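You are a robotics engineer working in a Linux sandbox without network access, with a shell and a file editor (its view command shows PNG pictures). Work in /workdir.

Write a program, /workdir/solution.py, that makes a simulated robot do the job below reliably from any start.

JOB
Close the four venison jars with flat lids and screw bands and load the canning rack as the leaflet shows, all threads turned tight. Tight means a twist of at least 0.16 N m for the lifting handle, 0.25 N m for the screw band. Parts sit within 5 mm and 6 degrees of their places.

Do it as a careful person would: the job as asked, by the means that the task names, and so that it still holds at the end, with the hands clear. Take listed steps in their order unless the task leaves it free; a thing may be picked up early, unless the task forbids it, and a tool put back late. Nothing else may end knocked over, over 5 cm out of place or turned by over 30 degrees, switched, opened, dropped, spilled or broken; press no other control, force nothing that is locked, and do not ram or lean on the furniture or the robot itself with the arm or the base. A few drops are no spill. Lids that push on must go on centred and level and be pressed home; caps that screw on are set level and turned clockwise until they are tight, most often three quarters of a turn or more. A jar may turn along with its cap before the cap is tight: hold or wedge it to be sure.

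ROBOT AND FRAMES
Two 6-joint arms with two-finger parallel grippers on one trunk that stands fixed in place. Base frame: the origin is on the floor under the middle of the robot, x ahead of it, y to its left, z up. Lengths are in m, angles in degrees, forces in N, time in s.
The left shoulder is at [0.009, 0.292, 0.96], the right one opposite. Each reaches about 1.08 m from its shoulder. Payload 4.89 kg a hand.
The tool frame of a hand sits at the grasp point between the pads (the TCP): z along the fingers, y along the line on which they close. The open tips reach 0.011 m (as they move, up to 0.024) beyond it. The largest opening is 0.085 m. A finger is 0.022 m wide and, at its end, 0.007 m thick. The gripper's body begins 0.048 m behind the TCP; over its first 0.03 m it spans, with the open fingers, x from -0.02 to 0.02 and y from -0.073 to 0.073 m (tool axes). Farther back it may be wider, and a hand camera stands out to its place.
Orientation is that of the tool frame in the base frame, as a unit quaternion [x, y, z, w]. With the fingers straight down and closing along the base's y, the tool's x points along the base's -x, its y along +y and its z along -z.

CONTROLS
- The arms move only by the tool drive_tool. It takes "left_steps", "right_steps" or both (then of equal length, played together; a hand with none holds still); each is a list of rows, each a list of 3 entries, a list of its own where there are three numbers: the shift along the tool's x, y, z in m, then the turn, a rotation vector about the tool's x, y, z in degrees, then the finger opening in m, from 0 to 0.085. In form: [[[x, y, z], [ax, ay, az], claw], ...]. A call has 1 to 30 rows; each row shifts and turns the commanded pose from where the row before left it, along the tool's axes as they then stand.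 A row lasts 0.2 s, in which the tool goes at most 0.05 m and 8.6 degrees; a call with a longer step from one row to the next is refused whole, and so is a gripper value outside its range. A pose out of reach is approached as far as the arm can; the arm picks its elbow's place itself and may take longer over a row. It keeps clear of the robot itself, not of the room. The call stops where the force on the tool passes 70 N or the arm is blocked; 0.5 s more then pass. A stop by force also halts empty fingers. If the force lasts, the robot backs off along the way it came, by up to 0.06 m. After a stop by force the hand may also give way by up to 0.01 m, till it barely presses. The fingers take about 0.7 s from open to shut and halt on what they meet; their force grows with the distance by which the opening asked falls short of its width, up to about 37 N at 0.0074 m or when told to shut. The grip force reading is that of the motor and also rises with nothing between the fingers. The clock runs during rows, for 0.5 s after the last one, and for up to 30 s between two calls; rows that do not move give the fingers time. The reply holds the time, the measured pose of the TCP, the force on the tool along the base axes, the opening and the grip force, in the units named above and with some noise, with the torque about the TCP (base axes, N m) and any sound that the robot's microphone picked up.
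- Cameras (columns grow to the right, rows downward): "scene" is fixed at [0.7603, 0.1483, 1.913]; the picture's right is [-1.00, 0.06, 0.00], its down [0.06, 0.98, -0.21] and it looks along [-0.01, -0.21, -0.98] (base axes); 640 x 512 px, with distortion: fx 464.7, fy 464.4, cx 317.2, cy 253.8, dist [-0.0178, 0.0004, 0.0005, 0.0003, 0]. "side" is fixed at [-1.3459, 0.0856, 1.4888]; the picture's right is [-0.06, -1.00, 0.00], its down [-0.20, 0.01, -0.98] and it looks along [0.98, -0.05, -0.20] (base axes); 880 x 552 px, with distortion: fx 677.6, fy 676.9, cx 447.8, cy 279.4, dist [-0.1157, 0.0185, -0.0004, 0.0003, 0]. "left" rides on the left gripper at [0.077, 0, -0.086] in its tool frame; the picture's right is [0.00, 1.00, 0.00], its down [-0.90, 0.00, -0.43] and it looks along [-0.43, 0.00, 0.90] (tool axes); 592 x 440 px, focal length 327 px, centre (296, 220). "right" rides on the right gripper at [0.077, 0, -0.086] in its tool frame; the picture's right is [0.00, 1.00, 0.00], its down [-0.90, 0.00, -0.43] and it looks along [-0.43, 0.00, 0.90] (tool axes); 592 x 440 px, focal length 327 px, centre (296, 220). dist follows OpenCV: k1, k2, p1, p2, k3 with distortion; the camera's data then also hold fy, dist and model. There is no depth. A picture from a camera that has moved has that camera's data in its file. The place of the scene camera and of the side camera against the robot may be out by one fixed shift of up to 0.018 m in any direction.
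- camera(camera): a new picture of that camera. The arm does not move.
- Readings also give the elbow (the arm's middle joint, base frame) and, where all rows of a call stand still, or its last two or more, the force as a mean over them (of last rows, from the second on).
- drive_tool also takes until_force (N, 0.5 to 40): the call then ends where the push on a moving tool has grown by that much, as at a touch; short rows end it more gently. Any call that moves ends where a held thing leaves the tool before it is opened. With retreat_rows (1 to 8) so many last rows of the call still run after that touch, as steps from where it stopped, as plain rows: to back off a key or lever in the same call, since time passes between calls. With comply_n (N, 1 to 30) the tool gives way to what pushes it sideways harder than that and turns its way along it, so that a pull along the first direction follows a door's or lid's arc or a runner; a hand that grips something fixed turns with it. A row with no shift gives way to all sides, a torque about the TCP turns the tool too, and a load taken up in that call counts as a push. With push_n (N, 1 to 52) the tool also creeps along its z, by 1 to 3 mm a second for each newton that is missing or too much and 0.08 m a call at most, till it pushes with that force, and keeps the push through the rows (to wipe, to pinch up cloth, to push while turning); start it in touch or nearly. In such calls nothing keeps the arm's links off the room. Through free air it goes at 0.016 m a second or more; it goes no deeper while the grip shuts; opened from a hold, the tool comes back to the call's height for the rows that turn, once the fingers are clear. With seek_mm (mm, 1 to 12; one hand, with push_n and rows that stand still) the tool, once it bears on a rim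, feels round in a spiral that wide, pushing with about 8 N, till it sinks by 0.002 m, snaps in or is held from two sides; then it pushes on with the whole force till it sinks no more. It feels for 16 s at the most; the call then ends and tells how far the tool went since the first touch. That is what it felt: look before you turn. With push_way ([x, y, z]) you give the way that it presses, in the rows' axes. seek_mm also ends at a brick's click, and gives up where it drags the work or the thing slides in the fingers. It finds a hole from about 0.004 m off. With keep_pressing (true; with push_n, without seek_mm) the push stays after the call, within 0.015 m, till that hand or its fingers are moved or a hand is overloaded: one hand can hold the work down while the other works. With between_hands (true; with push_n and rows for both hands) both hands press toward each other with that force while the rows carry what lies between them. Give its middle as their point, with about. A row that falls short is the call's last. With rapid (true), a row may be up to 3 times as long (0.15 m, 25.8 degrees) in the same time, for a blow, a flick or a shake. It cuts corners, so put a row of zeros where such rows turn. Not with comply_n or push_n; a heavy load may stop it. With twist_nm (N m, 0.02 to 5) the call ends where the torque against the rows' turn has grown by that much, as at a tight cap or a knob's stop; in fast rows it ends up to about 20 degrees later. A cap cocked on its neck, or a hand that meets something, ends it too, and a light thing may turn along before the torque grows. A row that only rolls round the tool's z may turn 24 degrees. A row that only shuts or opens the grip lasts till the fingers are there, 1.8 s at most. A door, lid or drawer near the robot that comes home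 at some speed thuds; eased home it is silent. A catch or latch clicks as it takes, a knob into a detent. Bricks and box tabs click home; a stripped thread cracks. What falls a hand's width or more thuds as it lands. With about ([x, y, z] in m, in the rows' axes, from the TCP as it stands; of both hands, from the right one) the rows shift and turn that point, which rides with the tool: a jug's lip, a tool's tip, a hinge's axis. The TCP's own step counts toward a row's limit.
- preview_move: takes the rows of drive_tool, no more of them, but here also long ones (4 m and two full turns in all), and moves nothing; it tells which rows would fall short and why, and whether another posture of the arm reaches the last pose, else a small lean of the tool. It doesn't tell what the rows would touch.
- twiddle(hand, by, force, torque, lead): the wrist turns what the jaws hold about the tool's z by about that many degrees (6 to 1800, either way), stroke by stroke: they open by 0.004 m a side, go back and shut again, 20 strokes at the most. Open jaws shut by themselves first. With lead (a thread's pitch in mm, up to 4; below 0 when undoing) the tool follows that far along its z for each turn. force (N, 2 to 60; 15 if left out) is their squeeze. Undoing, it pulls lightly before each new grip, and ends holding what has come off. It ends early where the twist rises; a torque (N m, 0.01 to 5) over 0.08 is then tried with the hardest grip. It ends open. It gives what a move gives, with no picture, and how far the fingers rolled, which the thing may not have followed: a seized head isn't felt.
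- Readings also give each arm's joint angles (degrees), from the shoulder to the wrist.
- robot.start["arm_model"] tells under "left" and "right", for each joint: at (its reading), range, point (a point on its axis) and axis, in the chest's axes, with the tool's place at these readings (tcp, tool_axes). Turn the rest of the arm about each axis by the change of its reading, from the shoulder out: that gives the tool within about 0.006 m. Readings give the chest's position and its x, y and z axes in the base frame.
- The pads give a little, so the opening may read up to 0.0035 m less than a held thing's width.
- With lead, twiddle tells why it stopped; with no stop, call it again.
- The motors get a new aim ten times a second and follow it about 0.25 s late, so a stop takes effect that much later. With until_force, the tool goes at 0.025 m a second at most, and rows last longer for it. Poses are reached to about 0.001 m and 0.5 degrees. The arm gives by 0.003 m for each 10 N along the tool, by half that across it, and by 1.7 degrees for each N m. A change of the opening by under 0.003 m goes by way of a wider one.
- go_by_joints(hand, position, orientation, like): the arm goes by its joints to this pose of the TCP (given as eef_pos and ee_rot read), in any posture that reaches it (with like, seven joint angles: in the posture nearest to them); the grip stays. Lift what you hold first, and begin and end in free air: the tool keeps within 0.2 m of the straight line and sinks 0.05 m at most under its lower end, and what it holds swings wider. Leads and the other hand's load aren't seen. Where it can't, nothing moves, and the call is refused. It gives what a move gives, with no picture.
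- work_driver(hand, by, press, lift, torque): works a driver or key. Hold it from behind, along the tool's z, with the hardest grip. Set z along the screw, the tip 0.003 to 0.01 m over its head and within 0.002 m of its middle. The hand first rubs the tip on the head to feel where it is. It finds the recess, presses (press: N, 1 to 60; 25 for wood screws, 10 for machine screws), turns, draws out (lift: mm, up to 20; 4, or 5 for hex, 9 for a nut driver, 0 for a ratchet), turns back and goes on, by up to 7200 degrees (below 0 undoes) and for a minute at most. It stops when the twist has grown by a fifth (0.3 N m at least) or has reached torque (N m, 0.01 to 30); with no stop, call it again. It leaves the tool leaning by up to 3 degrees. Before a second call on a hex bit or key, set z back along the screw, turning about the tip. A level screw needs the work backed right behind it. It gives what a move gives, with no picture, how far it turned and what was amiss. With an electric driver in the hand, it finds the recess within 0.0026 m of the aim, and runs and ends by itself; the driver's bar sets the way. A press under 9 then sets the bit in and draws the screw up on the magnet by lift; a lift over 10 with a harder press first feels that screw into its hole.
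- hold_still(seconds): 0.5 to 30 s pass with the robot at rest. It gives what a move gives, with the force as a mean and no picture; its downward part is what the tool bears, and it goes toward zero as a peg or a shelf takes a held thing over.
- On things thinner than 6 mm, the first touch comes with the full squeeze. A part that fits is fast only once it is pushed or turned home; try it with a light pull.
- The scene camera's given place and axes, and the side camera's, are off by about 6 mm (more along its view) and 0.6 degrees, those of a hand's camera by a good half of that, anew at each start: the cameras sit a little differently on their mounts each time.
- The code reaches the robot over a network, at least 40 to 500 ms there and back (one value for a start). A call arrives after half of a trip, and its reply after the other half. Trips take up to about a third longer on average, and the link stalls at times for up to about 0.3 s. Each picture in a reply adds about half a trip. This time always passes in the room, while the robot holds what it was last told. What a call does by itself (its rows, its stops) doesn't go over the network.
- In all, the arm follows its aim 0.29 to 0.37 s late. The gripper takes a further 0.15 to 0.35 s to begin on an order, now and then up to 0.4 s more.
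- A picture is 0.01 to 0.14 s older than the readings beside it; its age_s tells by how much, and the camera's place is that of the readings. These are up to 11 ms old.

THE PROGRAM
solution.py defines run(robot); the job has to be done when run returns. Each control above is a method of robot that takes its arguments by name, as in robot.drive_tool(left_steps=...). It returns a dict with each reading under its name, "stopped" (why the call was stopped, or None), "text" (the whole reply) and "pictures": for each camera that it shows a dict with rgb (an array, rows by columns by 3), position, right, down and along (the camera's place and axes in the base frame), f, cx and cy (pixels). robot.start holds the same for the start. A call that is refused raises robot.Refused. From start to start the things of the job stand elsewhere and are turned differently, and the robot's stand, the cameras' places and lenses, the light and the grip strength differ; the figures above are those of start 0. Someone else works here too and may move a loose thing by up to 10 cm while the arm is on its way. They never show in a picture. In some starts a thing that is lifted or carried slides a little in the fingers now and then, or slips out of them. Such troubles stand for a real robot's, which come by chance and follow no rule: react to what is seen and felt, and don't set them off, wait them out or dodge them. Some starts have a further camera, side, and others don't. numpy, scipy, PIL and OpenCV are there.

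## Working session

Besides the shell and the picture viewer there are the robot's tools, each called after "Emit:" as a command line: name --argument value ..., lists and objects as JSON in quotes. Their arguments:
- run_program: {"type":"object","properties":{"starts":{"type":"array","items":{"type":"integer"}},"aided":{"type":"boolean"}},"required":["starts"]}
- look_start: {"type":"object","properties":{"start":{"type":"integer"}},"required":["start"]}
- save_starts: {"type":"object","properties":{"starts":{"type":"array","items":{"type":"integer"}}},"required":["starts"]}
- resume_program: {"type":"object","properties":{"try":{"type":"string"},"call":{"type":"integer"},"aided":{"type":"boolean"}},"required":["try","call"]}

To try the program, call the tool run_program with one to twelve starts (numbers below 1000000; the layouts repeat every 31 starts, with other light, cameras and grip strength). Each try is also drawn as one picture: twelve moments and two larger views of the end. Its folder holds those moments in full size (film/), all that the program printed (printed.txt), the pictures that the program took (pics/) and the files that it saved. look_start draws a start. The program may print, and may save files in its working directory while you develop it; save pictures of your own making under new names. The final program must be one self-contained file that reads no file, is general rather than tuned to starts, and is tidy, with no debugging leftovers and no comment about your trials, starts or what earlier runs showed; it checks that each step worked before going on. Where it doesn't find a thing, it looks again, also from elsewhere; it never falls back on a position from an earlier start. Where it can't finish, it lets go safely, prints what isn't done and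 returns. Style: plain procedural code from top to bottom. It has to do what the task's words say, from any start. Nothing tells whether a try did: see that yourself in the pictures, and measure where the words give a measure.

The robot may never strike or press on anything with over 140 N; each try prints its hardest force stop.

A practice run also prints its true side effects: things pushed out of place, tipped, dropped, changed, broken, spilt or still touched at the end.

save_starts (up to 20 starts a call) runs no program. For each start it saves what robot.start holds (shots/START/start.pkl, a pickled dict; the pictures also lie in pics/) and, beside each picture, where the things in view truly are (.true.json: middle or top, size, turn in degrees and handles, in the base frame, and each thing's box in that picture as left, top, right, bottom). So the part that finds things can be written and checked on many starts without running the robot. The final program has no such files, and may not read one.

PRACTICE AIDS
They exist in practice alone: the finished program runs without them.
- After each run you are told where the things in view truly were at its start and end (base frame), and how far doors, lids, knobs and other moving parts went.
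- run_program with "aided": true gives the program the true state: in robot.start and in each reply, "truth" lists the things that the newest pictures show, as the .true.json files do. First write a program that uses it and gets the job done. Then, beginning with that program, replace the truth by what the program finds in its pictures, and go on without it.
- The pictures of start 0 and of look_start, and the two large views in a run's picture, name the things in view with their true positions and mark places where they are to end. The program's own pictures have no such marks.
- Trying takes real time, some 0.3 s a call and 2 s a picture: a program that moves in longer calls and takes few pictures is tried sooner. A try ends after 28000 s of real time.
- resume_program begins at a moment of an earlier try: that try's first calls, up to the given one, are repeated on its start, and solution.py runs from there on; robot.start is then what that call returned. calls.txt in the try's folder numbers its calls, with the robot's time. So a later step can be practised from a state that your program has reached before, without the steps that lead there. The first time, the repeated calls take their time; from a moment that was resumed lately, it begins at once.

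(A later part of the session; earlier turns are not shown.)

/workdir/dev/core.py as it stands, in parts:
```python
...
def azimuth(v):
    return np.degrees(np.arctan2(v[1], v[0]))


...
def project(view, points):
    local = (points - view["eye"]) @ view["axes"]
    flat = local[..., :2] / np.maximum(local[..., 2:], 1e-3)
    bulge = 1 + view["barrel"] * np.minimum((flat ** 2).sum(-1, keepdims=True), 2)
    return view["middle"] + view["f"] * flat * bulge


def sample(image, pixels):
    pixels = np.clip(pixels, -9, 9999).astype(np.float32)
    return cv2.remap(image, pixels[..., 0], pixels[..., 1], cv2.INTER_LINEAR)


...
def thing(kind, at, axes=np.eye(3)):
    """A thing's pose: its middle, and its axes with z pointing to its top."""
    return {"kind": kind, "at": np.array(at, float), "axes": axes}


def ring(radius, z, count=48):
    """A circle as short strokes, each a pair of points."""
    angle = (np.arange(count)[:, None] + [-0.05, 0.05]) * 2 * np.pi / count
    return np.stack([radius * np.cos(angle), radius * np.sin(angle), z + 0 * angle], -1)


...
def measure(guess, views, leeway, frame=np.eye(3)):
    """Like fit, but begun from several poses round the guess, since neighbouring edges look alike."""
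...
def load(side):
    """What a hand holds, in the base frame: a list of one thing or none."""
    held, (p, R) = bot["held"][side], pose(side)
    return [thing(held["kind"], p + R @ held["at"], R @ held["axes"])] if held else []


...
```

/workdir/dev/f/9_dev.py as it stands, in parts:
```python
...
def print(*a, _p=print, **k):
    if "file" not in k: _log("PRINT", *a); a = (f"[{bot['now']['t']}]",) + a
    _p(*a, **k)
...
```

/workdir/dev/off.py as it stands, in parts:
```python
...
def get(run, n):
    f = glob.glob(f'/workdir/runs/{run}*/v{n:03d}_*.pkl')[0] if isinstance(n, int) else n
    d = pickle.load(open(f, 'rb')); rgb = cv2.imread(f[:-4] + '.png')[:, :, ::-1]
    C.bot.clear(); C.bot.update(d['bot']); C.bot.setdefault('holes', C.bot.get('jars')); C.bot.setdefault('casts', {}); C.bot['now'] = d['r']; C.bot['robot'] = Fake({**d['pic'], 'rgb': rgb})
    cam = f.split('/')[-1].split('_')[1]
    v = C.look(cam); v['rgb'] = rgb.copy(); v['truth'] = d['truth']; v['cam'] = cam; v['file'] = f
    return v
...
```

```bash
cd /workdir; export PYTHONPATH=$PYTHONPATH:/workdir/dev; cat dev/mm.py; R=runs/032_start41; python dev/mm.py dev/a.png 3 1 $R/v078*.png $R/v079*.png $R/v080*.png $R/v065*.png $R/v066*.png $R/v090*.png; python - <<'E'
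import pickle,glob
d=pickle.load(open(glob.glob('/workdir/runs/032_start41/v078*.pkl')[0],'rb'))
for t in d['truth']: print(t)
E
```

```text
import sys,cv2,numpy as np
# mm.py out ncol scale files...
out,nc,sc=sys.argv[1],int(sys.argv[2]),float(sys.argv[3])
ims=[]
for f in sys.argv[4:]:
    im=cv2.imread(f); im=cv2.resize(im,None,fx=sc,fy=sc,interpolation=cv2.INTER_CUBIC if sc>1 else cv2.INTER_AREA)
    cv2.putText(im,'/'.join(f.split('/')[-3:]).replace('pics/',''),(3,14),0,0.45,(0,255,255),1); ims.append(im)
H=max(i.shape[0] for i in ims);W=max(i.shape[1] for i in ims)
ims=[cv2.copyMakeBorder(i,0,H-i.shape[0],0,W-i.shape[1],0) for i in ims]
while len(ims)%nc: ims.append(ims[0]*0)
cv2.imwrite(out,np.vstack([np.hstack(ims[i:i+nc]) for i in range(0,len(ims),nc)]))
{'name': 'canning rack', 'centre': [0.633, 0.107, 0.938], 'size': [0.208, 0.208, 0.049], 'yaw': -44.0, 'tilt': 0, 'foot_top_z': [0.914, 0.963]}
{'name': 'venison jar', 'centre': [0.7, 0.108, 0.966], 'size': [0.06, 0.06, 0.092], 'yaw': -29.0, 'tilt': 0, 'foot_top_z': [0.92, 1.012]}
{'name': 'flat lid', 'centre': [0.7, 0.108, 1.011], 'size': [0.054, 0.054, 0.005], 'yaw': -41.0, 'tilt': 0, 'foot_top_z': [1.009, 1.014]}
{'name': 'venison jar', 'centre': [0.636, 0.041, 0.966], 'size': [0.06, 0.06, 0.092], 'yaw': 39.0, 'tilt': 0, 'foot_top_z': [0.92, 1.012]}
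{'name': 'flat lid', 'centre': [0.986, -0.073, 0.932], 'size': [0.054, 0.054, 0.005], 'yaw': -48.0, 'tilt': 0, 'foot_top_z': [0.93, 0.935]}
{'name': 'venison jar', 'centre': [0.633, 0.173, 0.966], 'size': [0.06, 0.06, 0.092], 'yaw': -170.0, 'tilt': 0, 'foot_top_z': [0.92, 1.012]}
{'name': 'flat lid', 'centre': [0.825, -0.082, 0.922], 'size': [0.054, 0.054, 0.005], 'yaw': -48.0, 'tilt': 18, 'foot_top_z': [0.911, 0.933]}
{'name': 'venison jar', 'centre': [0.568, 0.105, 0.966], 'size': [0.06, 0.06, 0.092], 'yaw': 160.0, 'tilt': 0, 'foot_top_z': [0.92, 1.012]}
{'name': 'flat lid', 'centre': [0.637, 0.042, 1.011], 'size': [0.054, 0.054, 0.005], 'yaw': -100.0, 'tilt': 0, 'foot_top_z': [1.009, 1.014]}
{'name': 'lifting handle', 'centre': [0.715, 0.25, 0.923], 'size': [0.056, 0.018, 0.12], 'yaw': 44.0, 'tilt': 90, 'foot_top_z': [0.914, 0.932]}
{'name': 'screw band', 'centre': [0.695, -0.075, 0.922], 'size': [0.062, 0.062, 0.016], 'yaw': -50.0, 'tilt': 0, 'foot_top_z': [0.914, 0.929]}
{'name': 'screw band', 'centre': [0.759, -0.148, 0.922], 'size': [0.062, 0.062, 0.016], 'yaw': -29.0, 'tilt': 0, 'foot_top_z': [0.914, 0.929]}
{'name': 'screw band', 'centre': [0.852, -0.21, 0.922], 'size': [0.062, 0.062, 0.016], 'yaw': 178.0, 'tilt': 0, 'foot_top_z': [0.914, 0.929]}
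{'name': 'screw band', 'centre': [0.818, 0.031, 0.922], 'size': [0.062, 0.062, 0.016], 'yaw': -52.0, 'tilt': 0, 'foot_top_z': [0.914, 0.929]}
{'name': 'ribbed draining board', 'centre': [0.924, -0.07, 0.922], 'size': [0.17, 0.16, 0.016], 'yaw': -48.0, 'tilt': 0, 'foot_top_z': [0.914, 0.93]}
{'name': 'leaflet', 'centre': [1.072, 0.169, 1.09], 'size': [0.29, 0.243, 0.352], 'yaw': -45.0, 'tilt': 0, 'foot_top_z': [0.914, 1.266]}
```

View /workdir/dev/a.png

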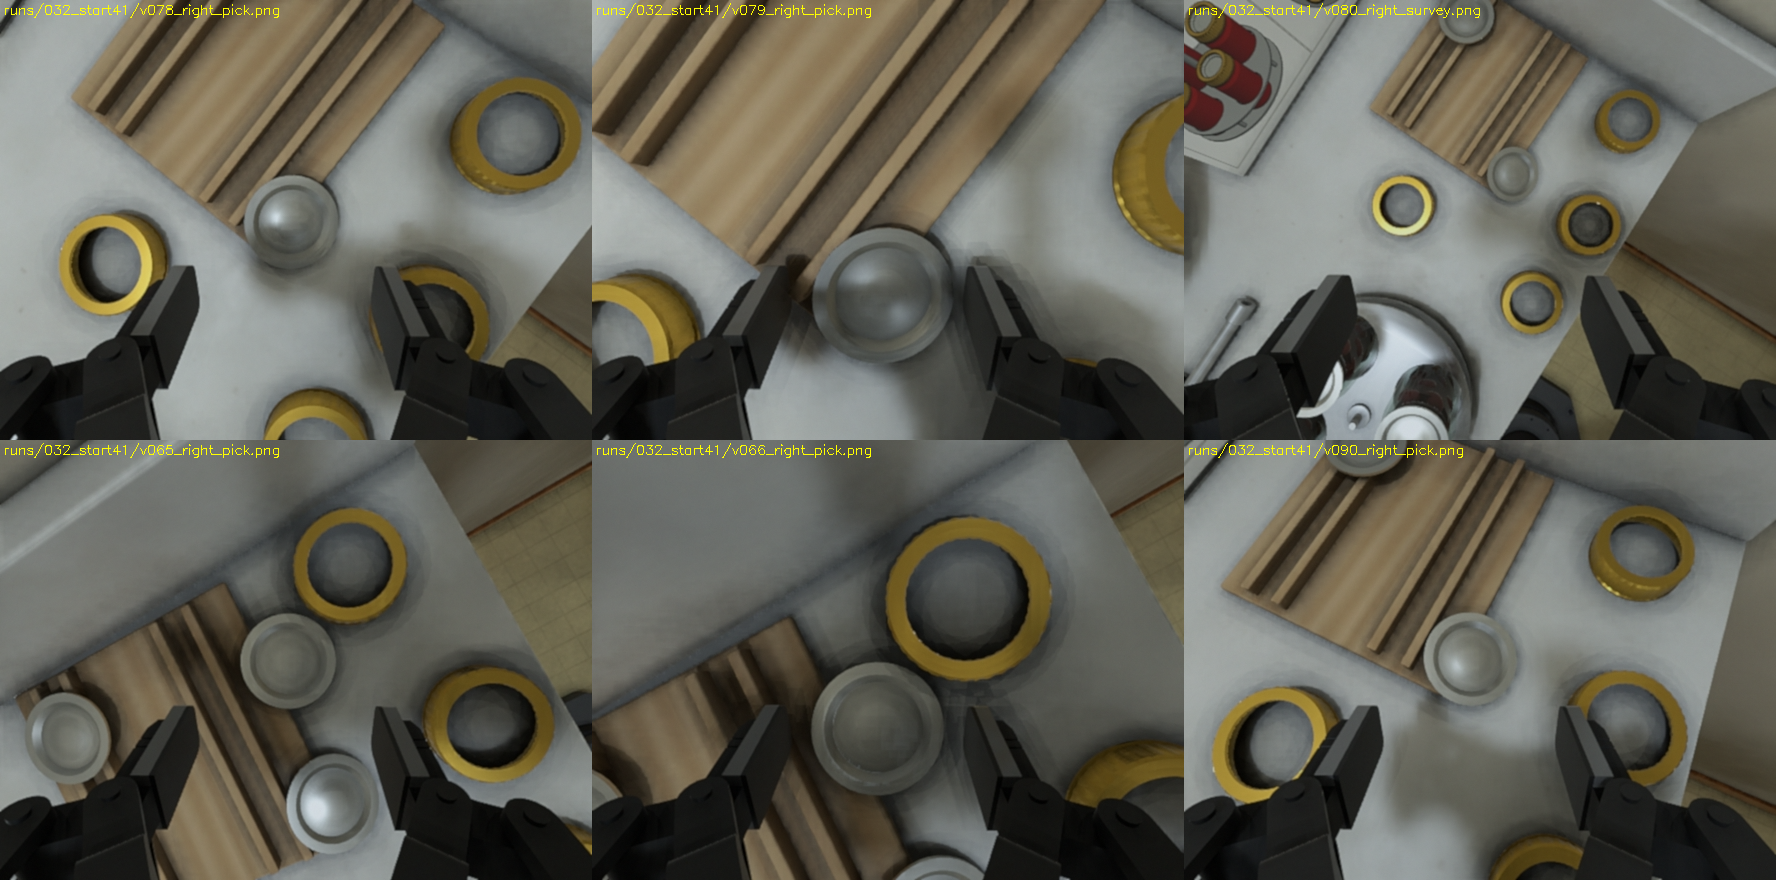

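```bash
cd /workdir; export PYTHONPATH=$PYTHONPATH:/workdir/dev; cat > dev/g/tilt.py <<'E'
import glob,sys
from off import *
rng=np.random.default_rng(0)
def tl(p): return np.degrees(np.arccos(np.clip(p['axes'][2,2],-1,1)))
seen=set()
for d in sorted(glob.glob('/workdir/runs/032*')):
    F=sorted(glob.glob(d+'/v*_right_survey.pkl'))
    for a,b in zip(F[::2],F[1::2]):
        T=[t for t in pickle.load(open(a,'rb'))['truth'] if t['name'].endswith('lid') and t['centre'][2]<0.99 and t['tilt']<90]
        T=[t for t in T if (d,tuple(np.round(t['centre'],2)),t['tilt']//3) not in seen and (t['tilt']>1 or t['centre'][2]<0.93 or rng.random()<0.03)]
        if not T: continue
        va=get(0,a); vb=get(0,b)
        for t in T:
            px=C.project(va,np.array(t['centre']))
            if np.abs(px-[296,220]).max()>150: continue
            seen.add((d,tuple(np.round(t['centre'],2)),t['tilt']//3))
            g=C.thing('lid',np.array(t['centre'])+[0.001,-0.001,0.002])
            out=[]
            for lw in (3,10,25):
                p=C.measure(g,[va,vb],[0.004,0.004,0.004,lw,lw,0]); out.append(f"{tl(p):5.1f} az{C.azimuth(-p['axes'][:,2]):5.0f} e{p['edges']:.2f} dz{(p['at'][2]-t['centre'][2])*1000:4.1f}")
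            print(d[-7:],a.split('/')[-1][:4],t['centre'],f"{t['tilt']:3d}",' | '.join(out),flush=True)
E
python dev/g/tilt.py
```

```text
start35 v058 [0.867, -0.179, 0.922]  17   5.0 az   69 e0.44 dz-3.1 |  16.0 az   59 e0.51 dz-0.5 |  15.9 az   60 e0.51 dz-0.2
start35 v093 [0.849, -0.187, 0.92]  11   6.0 az   69 e0.61 dz-1.2 |   8.1 az   58 e0.62 dz-1.0 |   8.3 az   57 e0.62 dz-0.6
start37 v066 [0.926, -0.091, 0.928]  16  11.1 az   28 e0.66 dz-0.3 |  16.3 az   32 e0.68 dz 0.0 |  16.2 az   32 e0.68 dz 0.1
start41 v054 [0.825, -0.08, 0.922]  19   2.3 az   61 e0.49 dz-3.0 |  18.0 az   40 e0.57 dz-0.4 |  18.1 az   40 e0.57 dz-0.2
start41 v063 [0.871, -0.151, 0.92]  11   5.7 az   38 e0.58 dz-0.9 |   9.2 az   36 e0.59 dz-0.5 |   9.3 az   35 e0.59 dz-0.4
start41 v080 [0.825, -0.084, 0.922]  17   2.9 az   81 e0.56 dz-0.7 |  17.1 az   42 e0.62 dz 0.1 |  17.1 az   41 e0.62 dz 0.3
start41 v106 [0.799, -0.092, 0.916]   0   1.5 az   64 e0.73 dz 0.6 |   2.3 az   58 e0.73 dz 0.5 |   2.3 az   58 e0.73 dz 0.5
start41 v115 [0.95, -0.08, 0.926]  10   8.4 az   32 e0.65 dz-0.8 |   9.7 az   34 e0.65 dz-0.7 |  10.0 az   34 e0.65 dz-0.7
start41 v134 [0.944, -0.086, 0.926]  10   7.7 az   33 e0.65 dz 0.0 |   9.7 az   35 e0.66 dz-0.0 |  10.2 az   34 e0.66 dz-0.1
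start43 v053 [0.833, -0.161, 0.918]   4   1.8 az   29 e0.73 dz-0.7 |   2.7 az   25 e0.74 dz-0.6 |   2.7 az   24 e0.74 dz-0.6
start43 v057 [0.812, -0.169, 0.916]   0   0.2 az -127 e0.75 dz 0.7 |   0.3 az -129 e0.75 dz 0.8 |   0.4 az -130 e0.75 dz 0.8
start43 v066 [0.926, -0.104, 0.925]   9   7.7 az   30 e0.71 dz 0.8 |   8.8 az   29 e0.71 dz 0.8 |   9.4 az   29 e0.71 dz 0.6
start43 v070 [0.923, -0.108, 0.925]   9   7.5 az   30 e0.71 dz 1.3 |   8.8 az   34 e0.71 dz 1.3 |   9.4 az   33 e0.71 dz 1.1
start43 v088 [0.985, -0.17, 0.928]  19  12.1 az   26 e0.62 dz-0.7 |  18.7 az   31 e0.66 dz-0.4 |  18.7 az   31 e0.66 dz-0.7
start44 v019 [0.861, -0.14, 0.932]   0   0.6 az  -76 e0.72 dz-0.3 |   0.7 az  -57 e0.72 dz-0.3 |   0.7 az  -44 e0.71 dz-0.3
start44 v053 [0.914, -0.069, 0.932]   0   1.9 az   41 e0.73 dz-1.9 |   1.8 az   34 e0.73 dz-1.8 |   1.8 az   32 e0.73 dz-1.8
start44 v062 [0.852, -0.042, 0.918]   4   3.6 az   -6 e0.76 dz-0.3 |   4.0 az   -6 e0.76 dz-0.3 |   4.8 az   -3 e0.76 dz-0.5
start44 v075 [0.888, -0.21, 0.921]  14   8.9 az   59 e0.58 dz-2.5 |  11.9 az   53 e0.60 dz-1.6 |  12.7 az   53 e0.60 dz-1.5
start45 v059 [0.827, 0.032, 0.925]   9   7.2 az   56 e0.70 dz 1.4 |   8.9 az   52 e0.70 dz 1.3 |   8.9 az   52 e0.70 dz 1.3
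start46 v019 [0.891, -0.061, 0.932]   0   0.7 az  -24 e0.73 dz 0.8 |   0.7 az    9 e0.73 dz 0.8 |   0.7 az   11 e0.73 dz 0.7
```

```bash
cd /workdir; export PYTHONPATH=$PYTHONPATH:/workdir/dev; python - <<'E'
from off import *
ims=[]
for run,n in (('032_start35',98),('032_start37',76),('032_start42',68),('032_start45',86)):
    v=get(run,n); t=[t for t in v['truth'] if t['name'].endswith('lid') and t['tilt']>90][0]
    px=C.project(v,np.array(t['centre'])).astype(int)
    im=cv2.copyMakeBorder(v['rgb'][:,:,::-1],100,100,100,100,0)[px[1]+100-55:px[1]+100+55,px[0]+100-55:px[0]+100+55]
    ims.append(cv2.resize(im,None,fx=4,fy=4,interpolation=cv2.INTER_CUBIC))
    # radial profile
    out=[]
    for r in np.arange(0.012,0.031,0.001):
        p=C.project(v,np.array(t['centre'])+C.ring(r,0.002)[:,0])[None]
        L=C.sample(v['light'],p)[0]; out.append((r,np.median(L.mean(-1))-v['median'],np.median(L[:,0]-L[:,1]),np.median(L[:,1]-L[:,2])))
    print(run,t['tilt']); print(np.array(out).T.round(3))
cv2.imwrite('dev/a.png',np.hstack(ims))
E
```

```text
032_start35 170
[[ 0.012  0.013  0.014  0.015  0.016  0.017  0.018  0.019  0.02   0.021  0.022  0.023  0.024  0.025  0.026  0.027  0.028  0.029  0.03 ]
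 [ 0.405  0.406  0.406  0.406  0.408  0.408  0.356  0.187 -0.063 -0.117 -0.167 -0.24  -0.345 -0.351 -0.185 -0.125 -0.051 -0.001  0.086]
 [ 0.026  0.027  0.027  0.026  0.026  0.027  0.033  0.05   0.085  0.129  0.22   0.362  0.462  0.48   0.334  0.204  0.132  0.075  0.037]
 [ 0.08   0.079  0.079  0.078  0.078  0.078  0.08   0.087  0.096  0.09   0.081  0.09   0.107  0.106  0.095  0.084  0.083  0.074  0.071]]
032_start37 180
[[ 0.012  0.013  0.014  0.015  0.016  0.017  0.018  0.019  0.02   0.021  0.022  0.023  0.024  0.025  0.026  0.027  0.028  0.029  0.03 ]
 [ 0.123  0.123  0.121  0.119  0.121  0.128  0.122 -0.028 -0.305 -0.396 -0.475 -0.624 -0.648 -0.64  -0.532 -0.195 -0.01   0.003  0.003]
 [ 0.055  0.055  0.056  0.056  0.056  0.059  0.067  0.093  0.138  0.188  0.3    0.5    0.588  0.578  0.444  0.192  0.075  0.05   0.046]
 [ 0.15   0.148  0.148  0.147  0.147  0.145  0.143  0.151  0.163  0.156  0.165  0.185  0.196  0.19   0.166  0.119  0.104  0.105  0.108]]
032_start42 162
[[ 0.012  0.013  0.014  0.015  0.016  0.017  0.018  0.019  0.02   0.021  0.022  0.023  0.024  0.025  0.026  0.027  0.028  0.029  0.03 ]
 [ 0.579  0.578  0.578  0.578  0.577  0.574  0.516  0.276 -0.118 -0.093 -0.014 -0.333 -0.597 -0.454 -0.089 -0.14  -0.265 -0.342 -0.338]
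 [-0.01  -0.009 -0.01  -0.01  -0.01  -0.008  0.004  0.032  0.069  0.081  0.149  0.332  0.455  0.407  0.184  0.076  0.042  0.038  0.038]
 [ 0.021  0.022  0.024  0.025  0.024  0.022  0.034  0.064  0.092  0.077  0.058  0.08   0.104  0.093  0.059  0.055  0.064  0.071  0.077]]
032_start45 180
[[ 0.012  0.013  0.014  0.015  0.016  0.017  0.018  0.019  0.02   0.021  0.022  0.023  0.024  0.025  0.026  0.027  0.028  0.029  0.03 ]
 [ 0.212  0.206  0.203  0.202  0.199  0.208  0.182 -0.068 -0.397 -0.42  -0.402 -0.52  -0.564 -0.544 -0.461 -0.304 -0.251 -0.295 -0.273]
 [ 0.044  0.045  0.045  0.046  0.045  0.046  0.057  0.103  0.179  0.23   0.309  0.48   0.563  0.575  0.438  0.253  0.183  0.172  0.175]
 [ 0.114  0.113  0.113  0.114  0.115  0.11   0.112  0.156  0.211  0.174  0.153  0.173  0.193  0.201  0.195  0.18   0.198  0.24   0.27 ]]
```

View /workdir/dev/a.png

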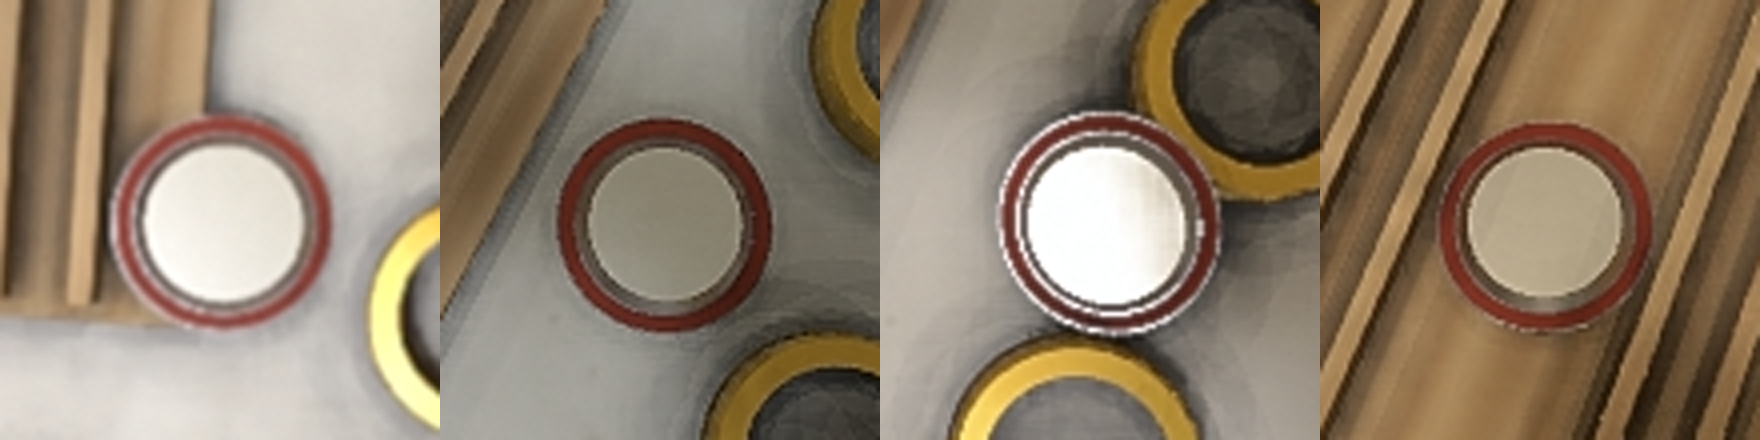

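```bash
cd /workdir; export PYTHONPATH=$PYTHONPATH:/workdir/dev; python - <<'E'
import sys,glob,re,pickle,numpy as np
for d in sorted(glob.glob('/workdir/runs/0[23]*')):
    try: L=open(d+'/log.txt').read().split('\n')
    except: continue
    for i,l in enumerate(L):
        m=re.search(r'FAULT (band) ([\d.]+) \[(.*)\]',l)
        if m:
            p=np.array(m.group(3).split(),float)
            try: v=[re.search(r'look (\S+)',x).group(1) for x in L[i:] if 'look v' in x][1]
            except: continue
            T=[t for t in pickle.load(open(f'{d}/{v}.pkl','rb'))['truth'] if t['name'].endswith('band')]
            t=min(T,key=lambda t:np.linalg.norm((t['centre']-p)[:2]))
            print(d[-11:],m.group(2),v[:4],t['centre'],t['tilt'],round(float(np.linalg.norm((t['centre']-p)[:2])),2),[u['tilt'] for u in T])
E
grep -l "lid slipped" runs/*/printed.txt | head -30; sed -n 1,60p dev/g/reach.py
```

```text
027_start20 0.07 v110 [0.723, -0.103, 0.922] 0 0.08 [0, 0, 0, 0]
027_start21 0.114 v089 [0.727, -0.168, 0.922] 0 0.0 [0, 0, 0, 0]
032_start41 0.061 v153 [0.803, 0.029, 0.922] 0 0.01 [0, 0, 0, 0]
032_start41 0.037 v162 [0.753, -0.151, 0.922] 0 0.01 [0, 0, 0, 0]
032_start41 0.09 v171 [0.828, -0.2, 0.922] 0 0.01 [0, 0, 0, 0]
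032_start43 0.037 v103 [0.71, -0.189, 0.922] 0 0.01 [0, 0, 0, 0]
032_start43 0.063 v112 [0.797, -0.22, 0.922] 0 0.02 [0, 0, 0, 0]
032_start43 0.062 v121 [0.841, -0.309, 0.922] 0 0.02 [0, 0, 0, 0]
032_start44 0.037 v090 [0.702, -0.149, 0.922] 0 0.01 [0, 0, 0, 0]
032_start44 0.037 v099 [0.845, 0.02, 0.922] 0 0.01 [0, 0, 0, 0]
032_start44 0.09 v108 [0.777, -0.191, 0.922] 0 0.0 [0, 0, 0, 0]
032_start46 0.037 v085 [0.732, -0.081, 0.922] 0 0.01 [0, 0, 0, 0]
032_start46 0.062 v099 [0.715, -0.235, 0.922] 0 0.02 [0, 0, 0, 0]
runs/027_start16/printed.txt
runs/027_start17/printed.txt
runs/027_start18/printed.txt
runs/027_start20/printed.txt
runs/027_start21/printed.txt
runs/029_start51/printed.txt
runs/032_start35/printed.txt
runs/032_start37/printed.txt
runs/032_start41/printed.txt
runs/032_start42/printed.txt
runs/032_start43/printed.txt
runs/032_start44/printed.txt
runs/032_start45/printed.txt
runs/032_start46/printed.txt
from off import *
import collections
D=collections.defaultdict(list); E=[]; J=collections.defaultdict(list)
for f in sorted(glob.glob('/workdir/runs/02[689]*/v*_*.pkl')):
    cam,tag=f[:-4].split('/')[-1].split('_')[1:]
    if cam=='scene': continue
    d=pickle.load(open(f,'rb')); C.bot.clear(); C.bot.update(d['bot']); C.bot['now']=d['r']
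    p,R=C.pose(cam); q=d['r'][cam+'_joint angles']; J[cam].append(q)
    true=0.817-np.sqrt(.425**2+.392**2+2*.425*.392*np.cos(np.radians(q[3])))
    s=C.slack(cam,p,R); E.append(s-true)
    up=C.slack(cam,np.r_[p[:2],max(p[2],0.914+0.165)],R)
    D[cam,tag].append((round(up*1000),round(s*1000),f[14:30]))
print('model err',np.percentile(E,[0,1,50,99,100]))
for k,x in sorted(D.items()): print(k,len(x),sorted(x)[:6])
for k in J: print(k,np.min(J[k],0),np.max(J[k],0))
```

```bash
cd /workdir; export PYTHONPATH=$PYTHONPATH:/workdir/dev; python dev/mm.py dev/a.png 4 0.7 runs/032_start{35,37,41,42,43,44,45,46}/v001_scene*.png; python - <<'E'
import pickle,glob,numpy as np
np.set_printoptions(precision=2,suppress=True,linewidth=200)
for d in sorted(glob.glob('/workdir/runs/032*')):
    b=pickle.load(open(sorted(glob.glob(d+'/s0*.pkl'))[0],'rb'))['bot']
    print(d[-7:],b['rack']['at'][:2],[g[:2] for g in b['ground']],[(p['kind'],p['at'][:2]) for p in b['loose'] if p['kind'] in('bowl','handle')])
E
```

```text
start35 [ 0.67 -0.  ] [array([0.68, 0.31]), array([0.51, 0.26]), array([0.62, 0.18]), array([0.5 , 0.13])] [('bowl', array([0.9 , 0.26])), ('handle', array([0.82, 0.07]))]
start37 [0.68 0.02] [array([0.65, 0.35]), array([0.58, 0.2 ]), array([0.49, 0.13])] [('bowl', array([0.9 , 0.26])), ('handle', array([0.75, 0.17]))]
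start41 [0.63 0.11] [array([0.61, 0.33]), array([0.67, 0.45]), array([0.44, 0.37]), array([0.47, 0.25])] [('bowl', array([0.86, 0.37])), ('handle', array([0.72, 0.25]))]
start42 [0.64 0.05] [array([0.64, 0.37]), array([0.46, 0.11]), array([0.48, 0.27]), array([0.55, 0.2 ])] [('bowl', array([0.86, 0.29])), ('handle', array([0.72, 0.21]))]
start43 [ 0.66 -0.01] [array([0.67, 0.31]), array([0.48, 0.19]), array([0.57, 0.14]), array([0.46, 0.06])] [('bowl', array([0.86, 0.23])), ('handle', array([0.72, 0.14]))]
start44 [0.65 0.06] [array([0.66, 0.36]), array([0.46, 0.12]), array([0.56, 0.21]), array([0.49, 0.28])] [('bowl', array([0.86, 0.29])), ('handle', array([0.72, 0.21]))]
start45 [0.61 0.16] [array([0.56, 0.48]), array([0.55, 0.32]), array([0.43, 0.26]), array([0.44, 0.4 ])] [('bowl', array([0.83, 0.4 ])), ('handle', array([0.68, 0.31]))]
start46 [0.61 0.02] [array([0.47, 0.33]), array([0.43, 0.24]), array([0.43, 0.1 ]), array([0.52, 0.18])] [('bowl', array([0.83, 0.26])), ('handle', array([0.68, 0.17]))]
```

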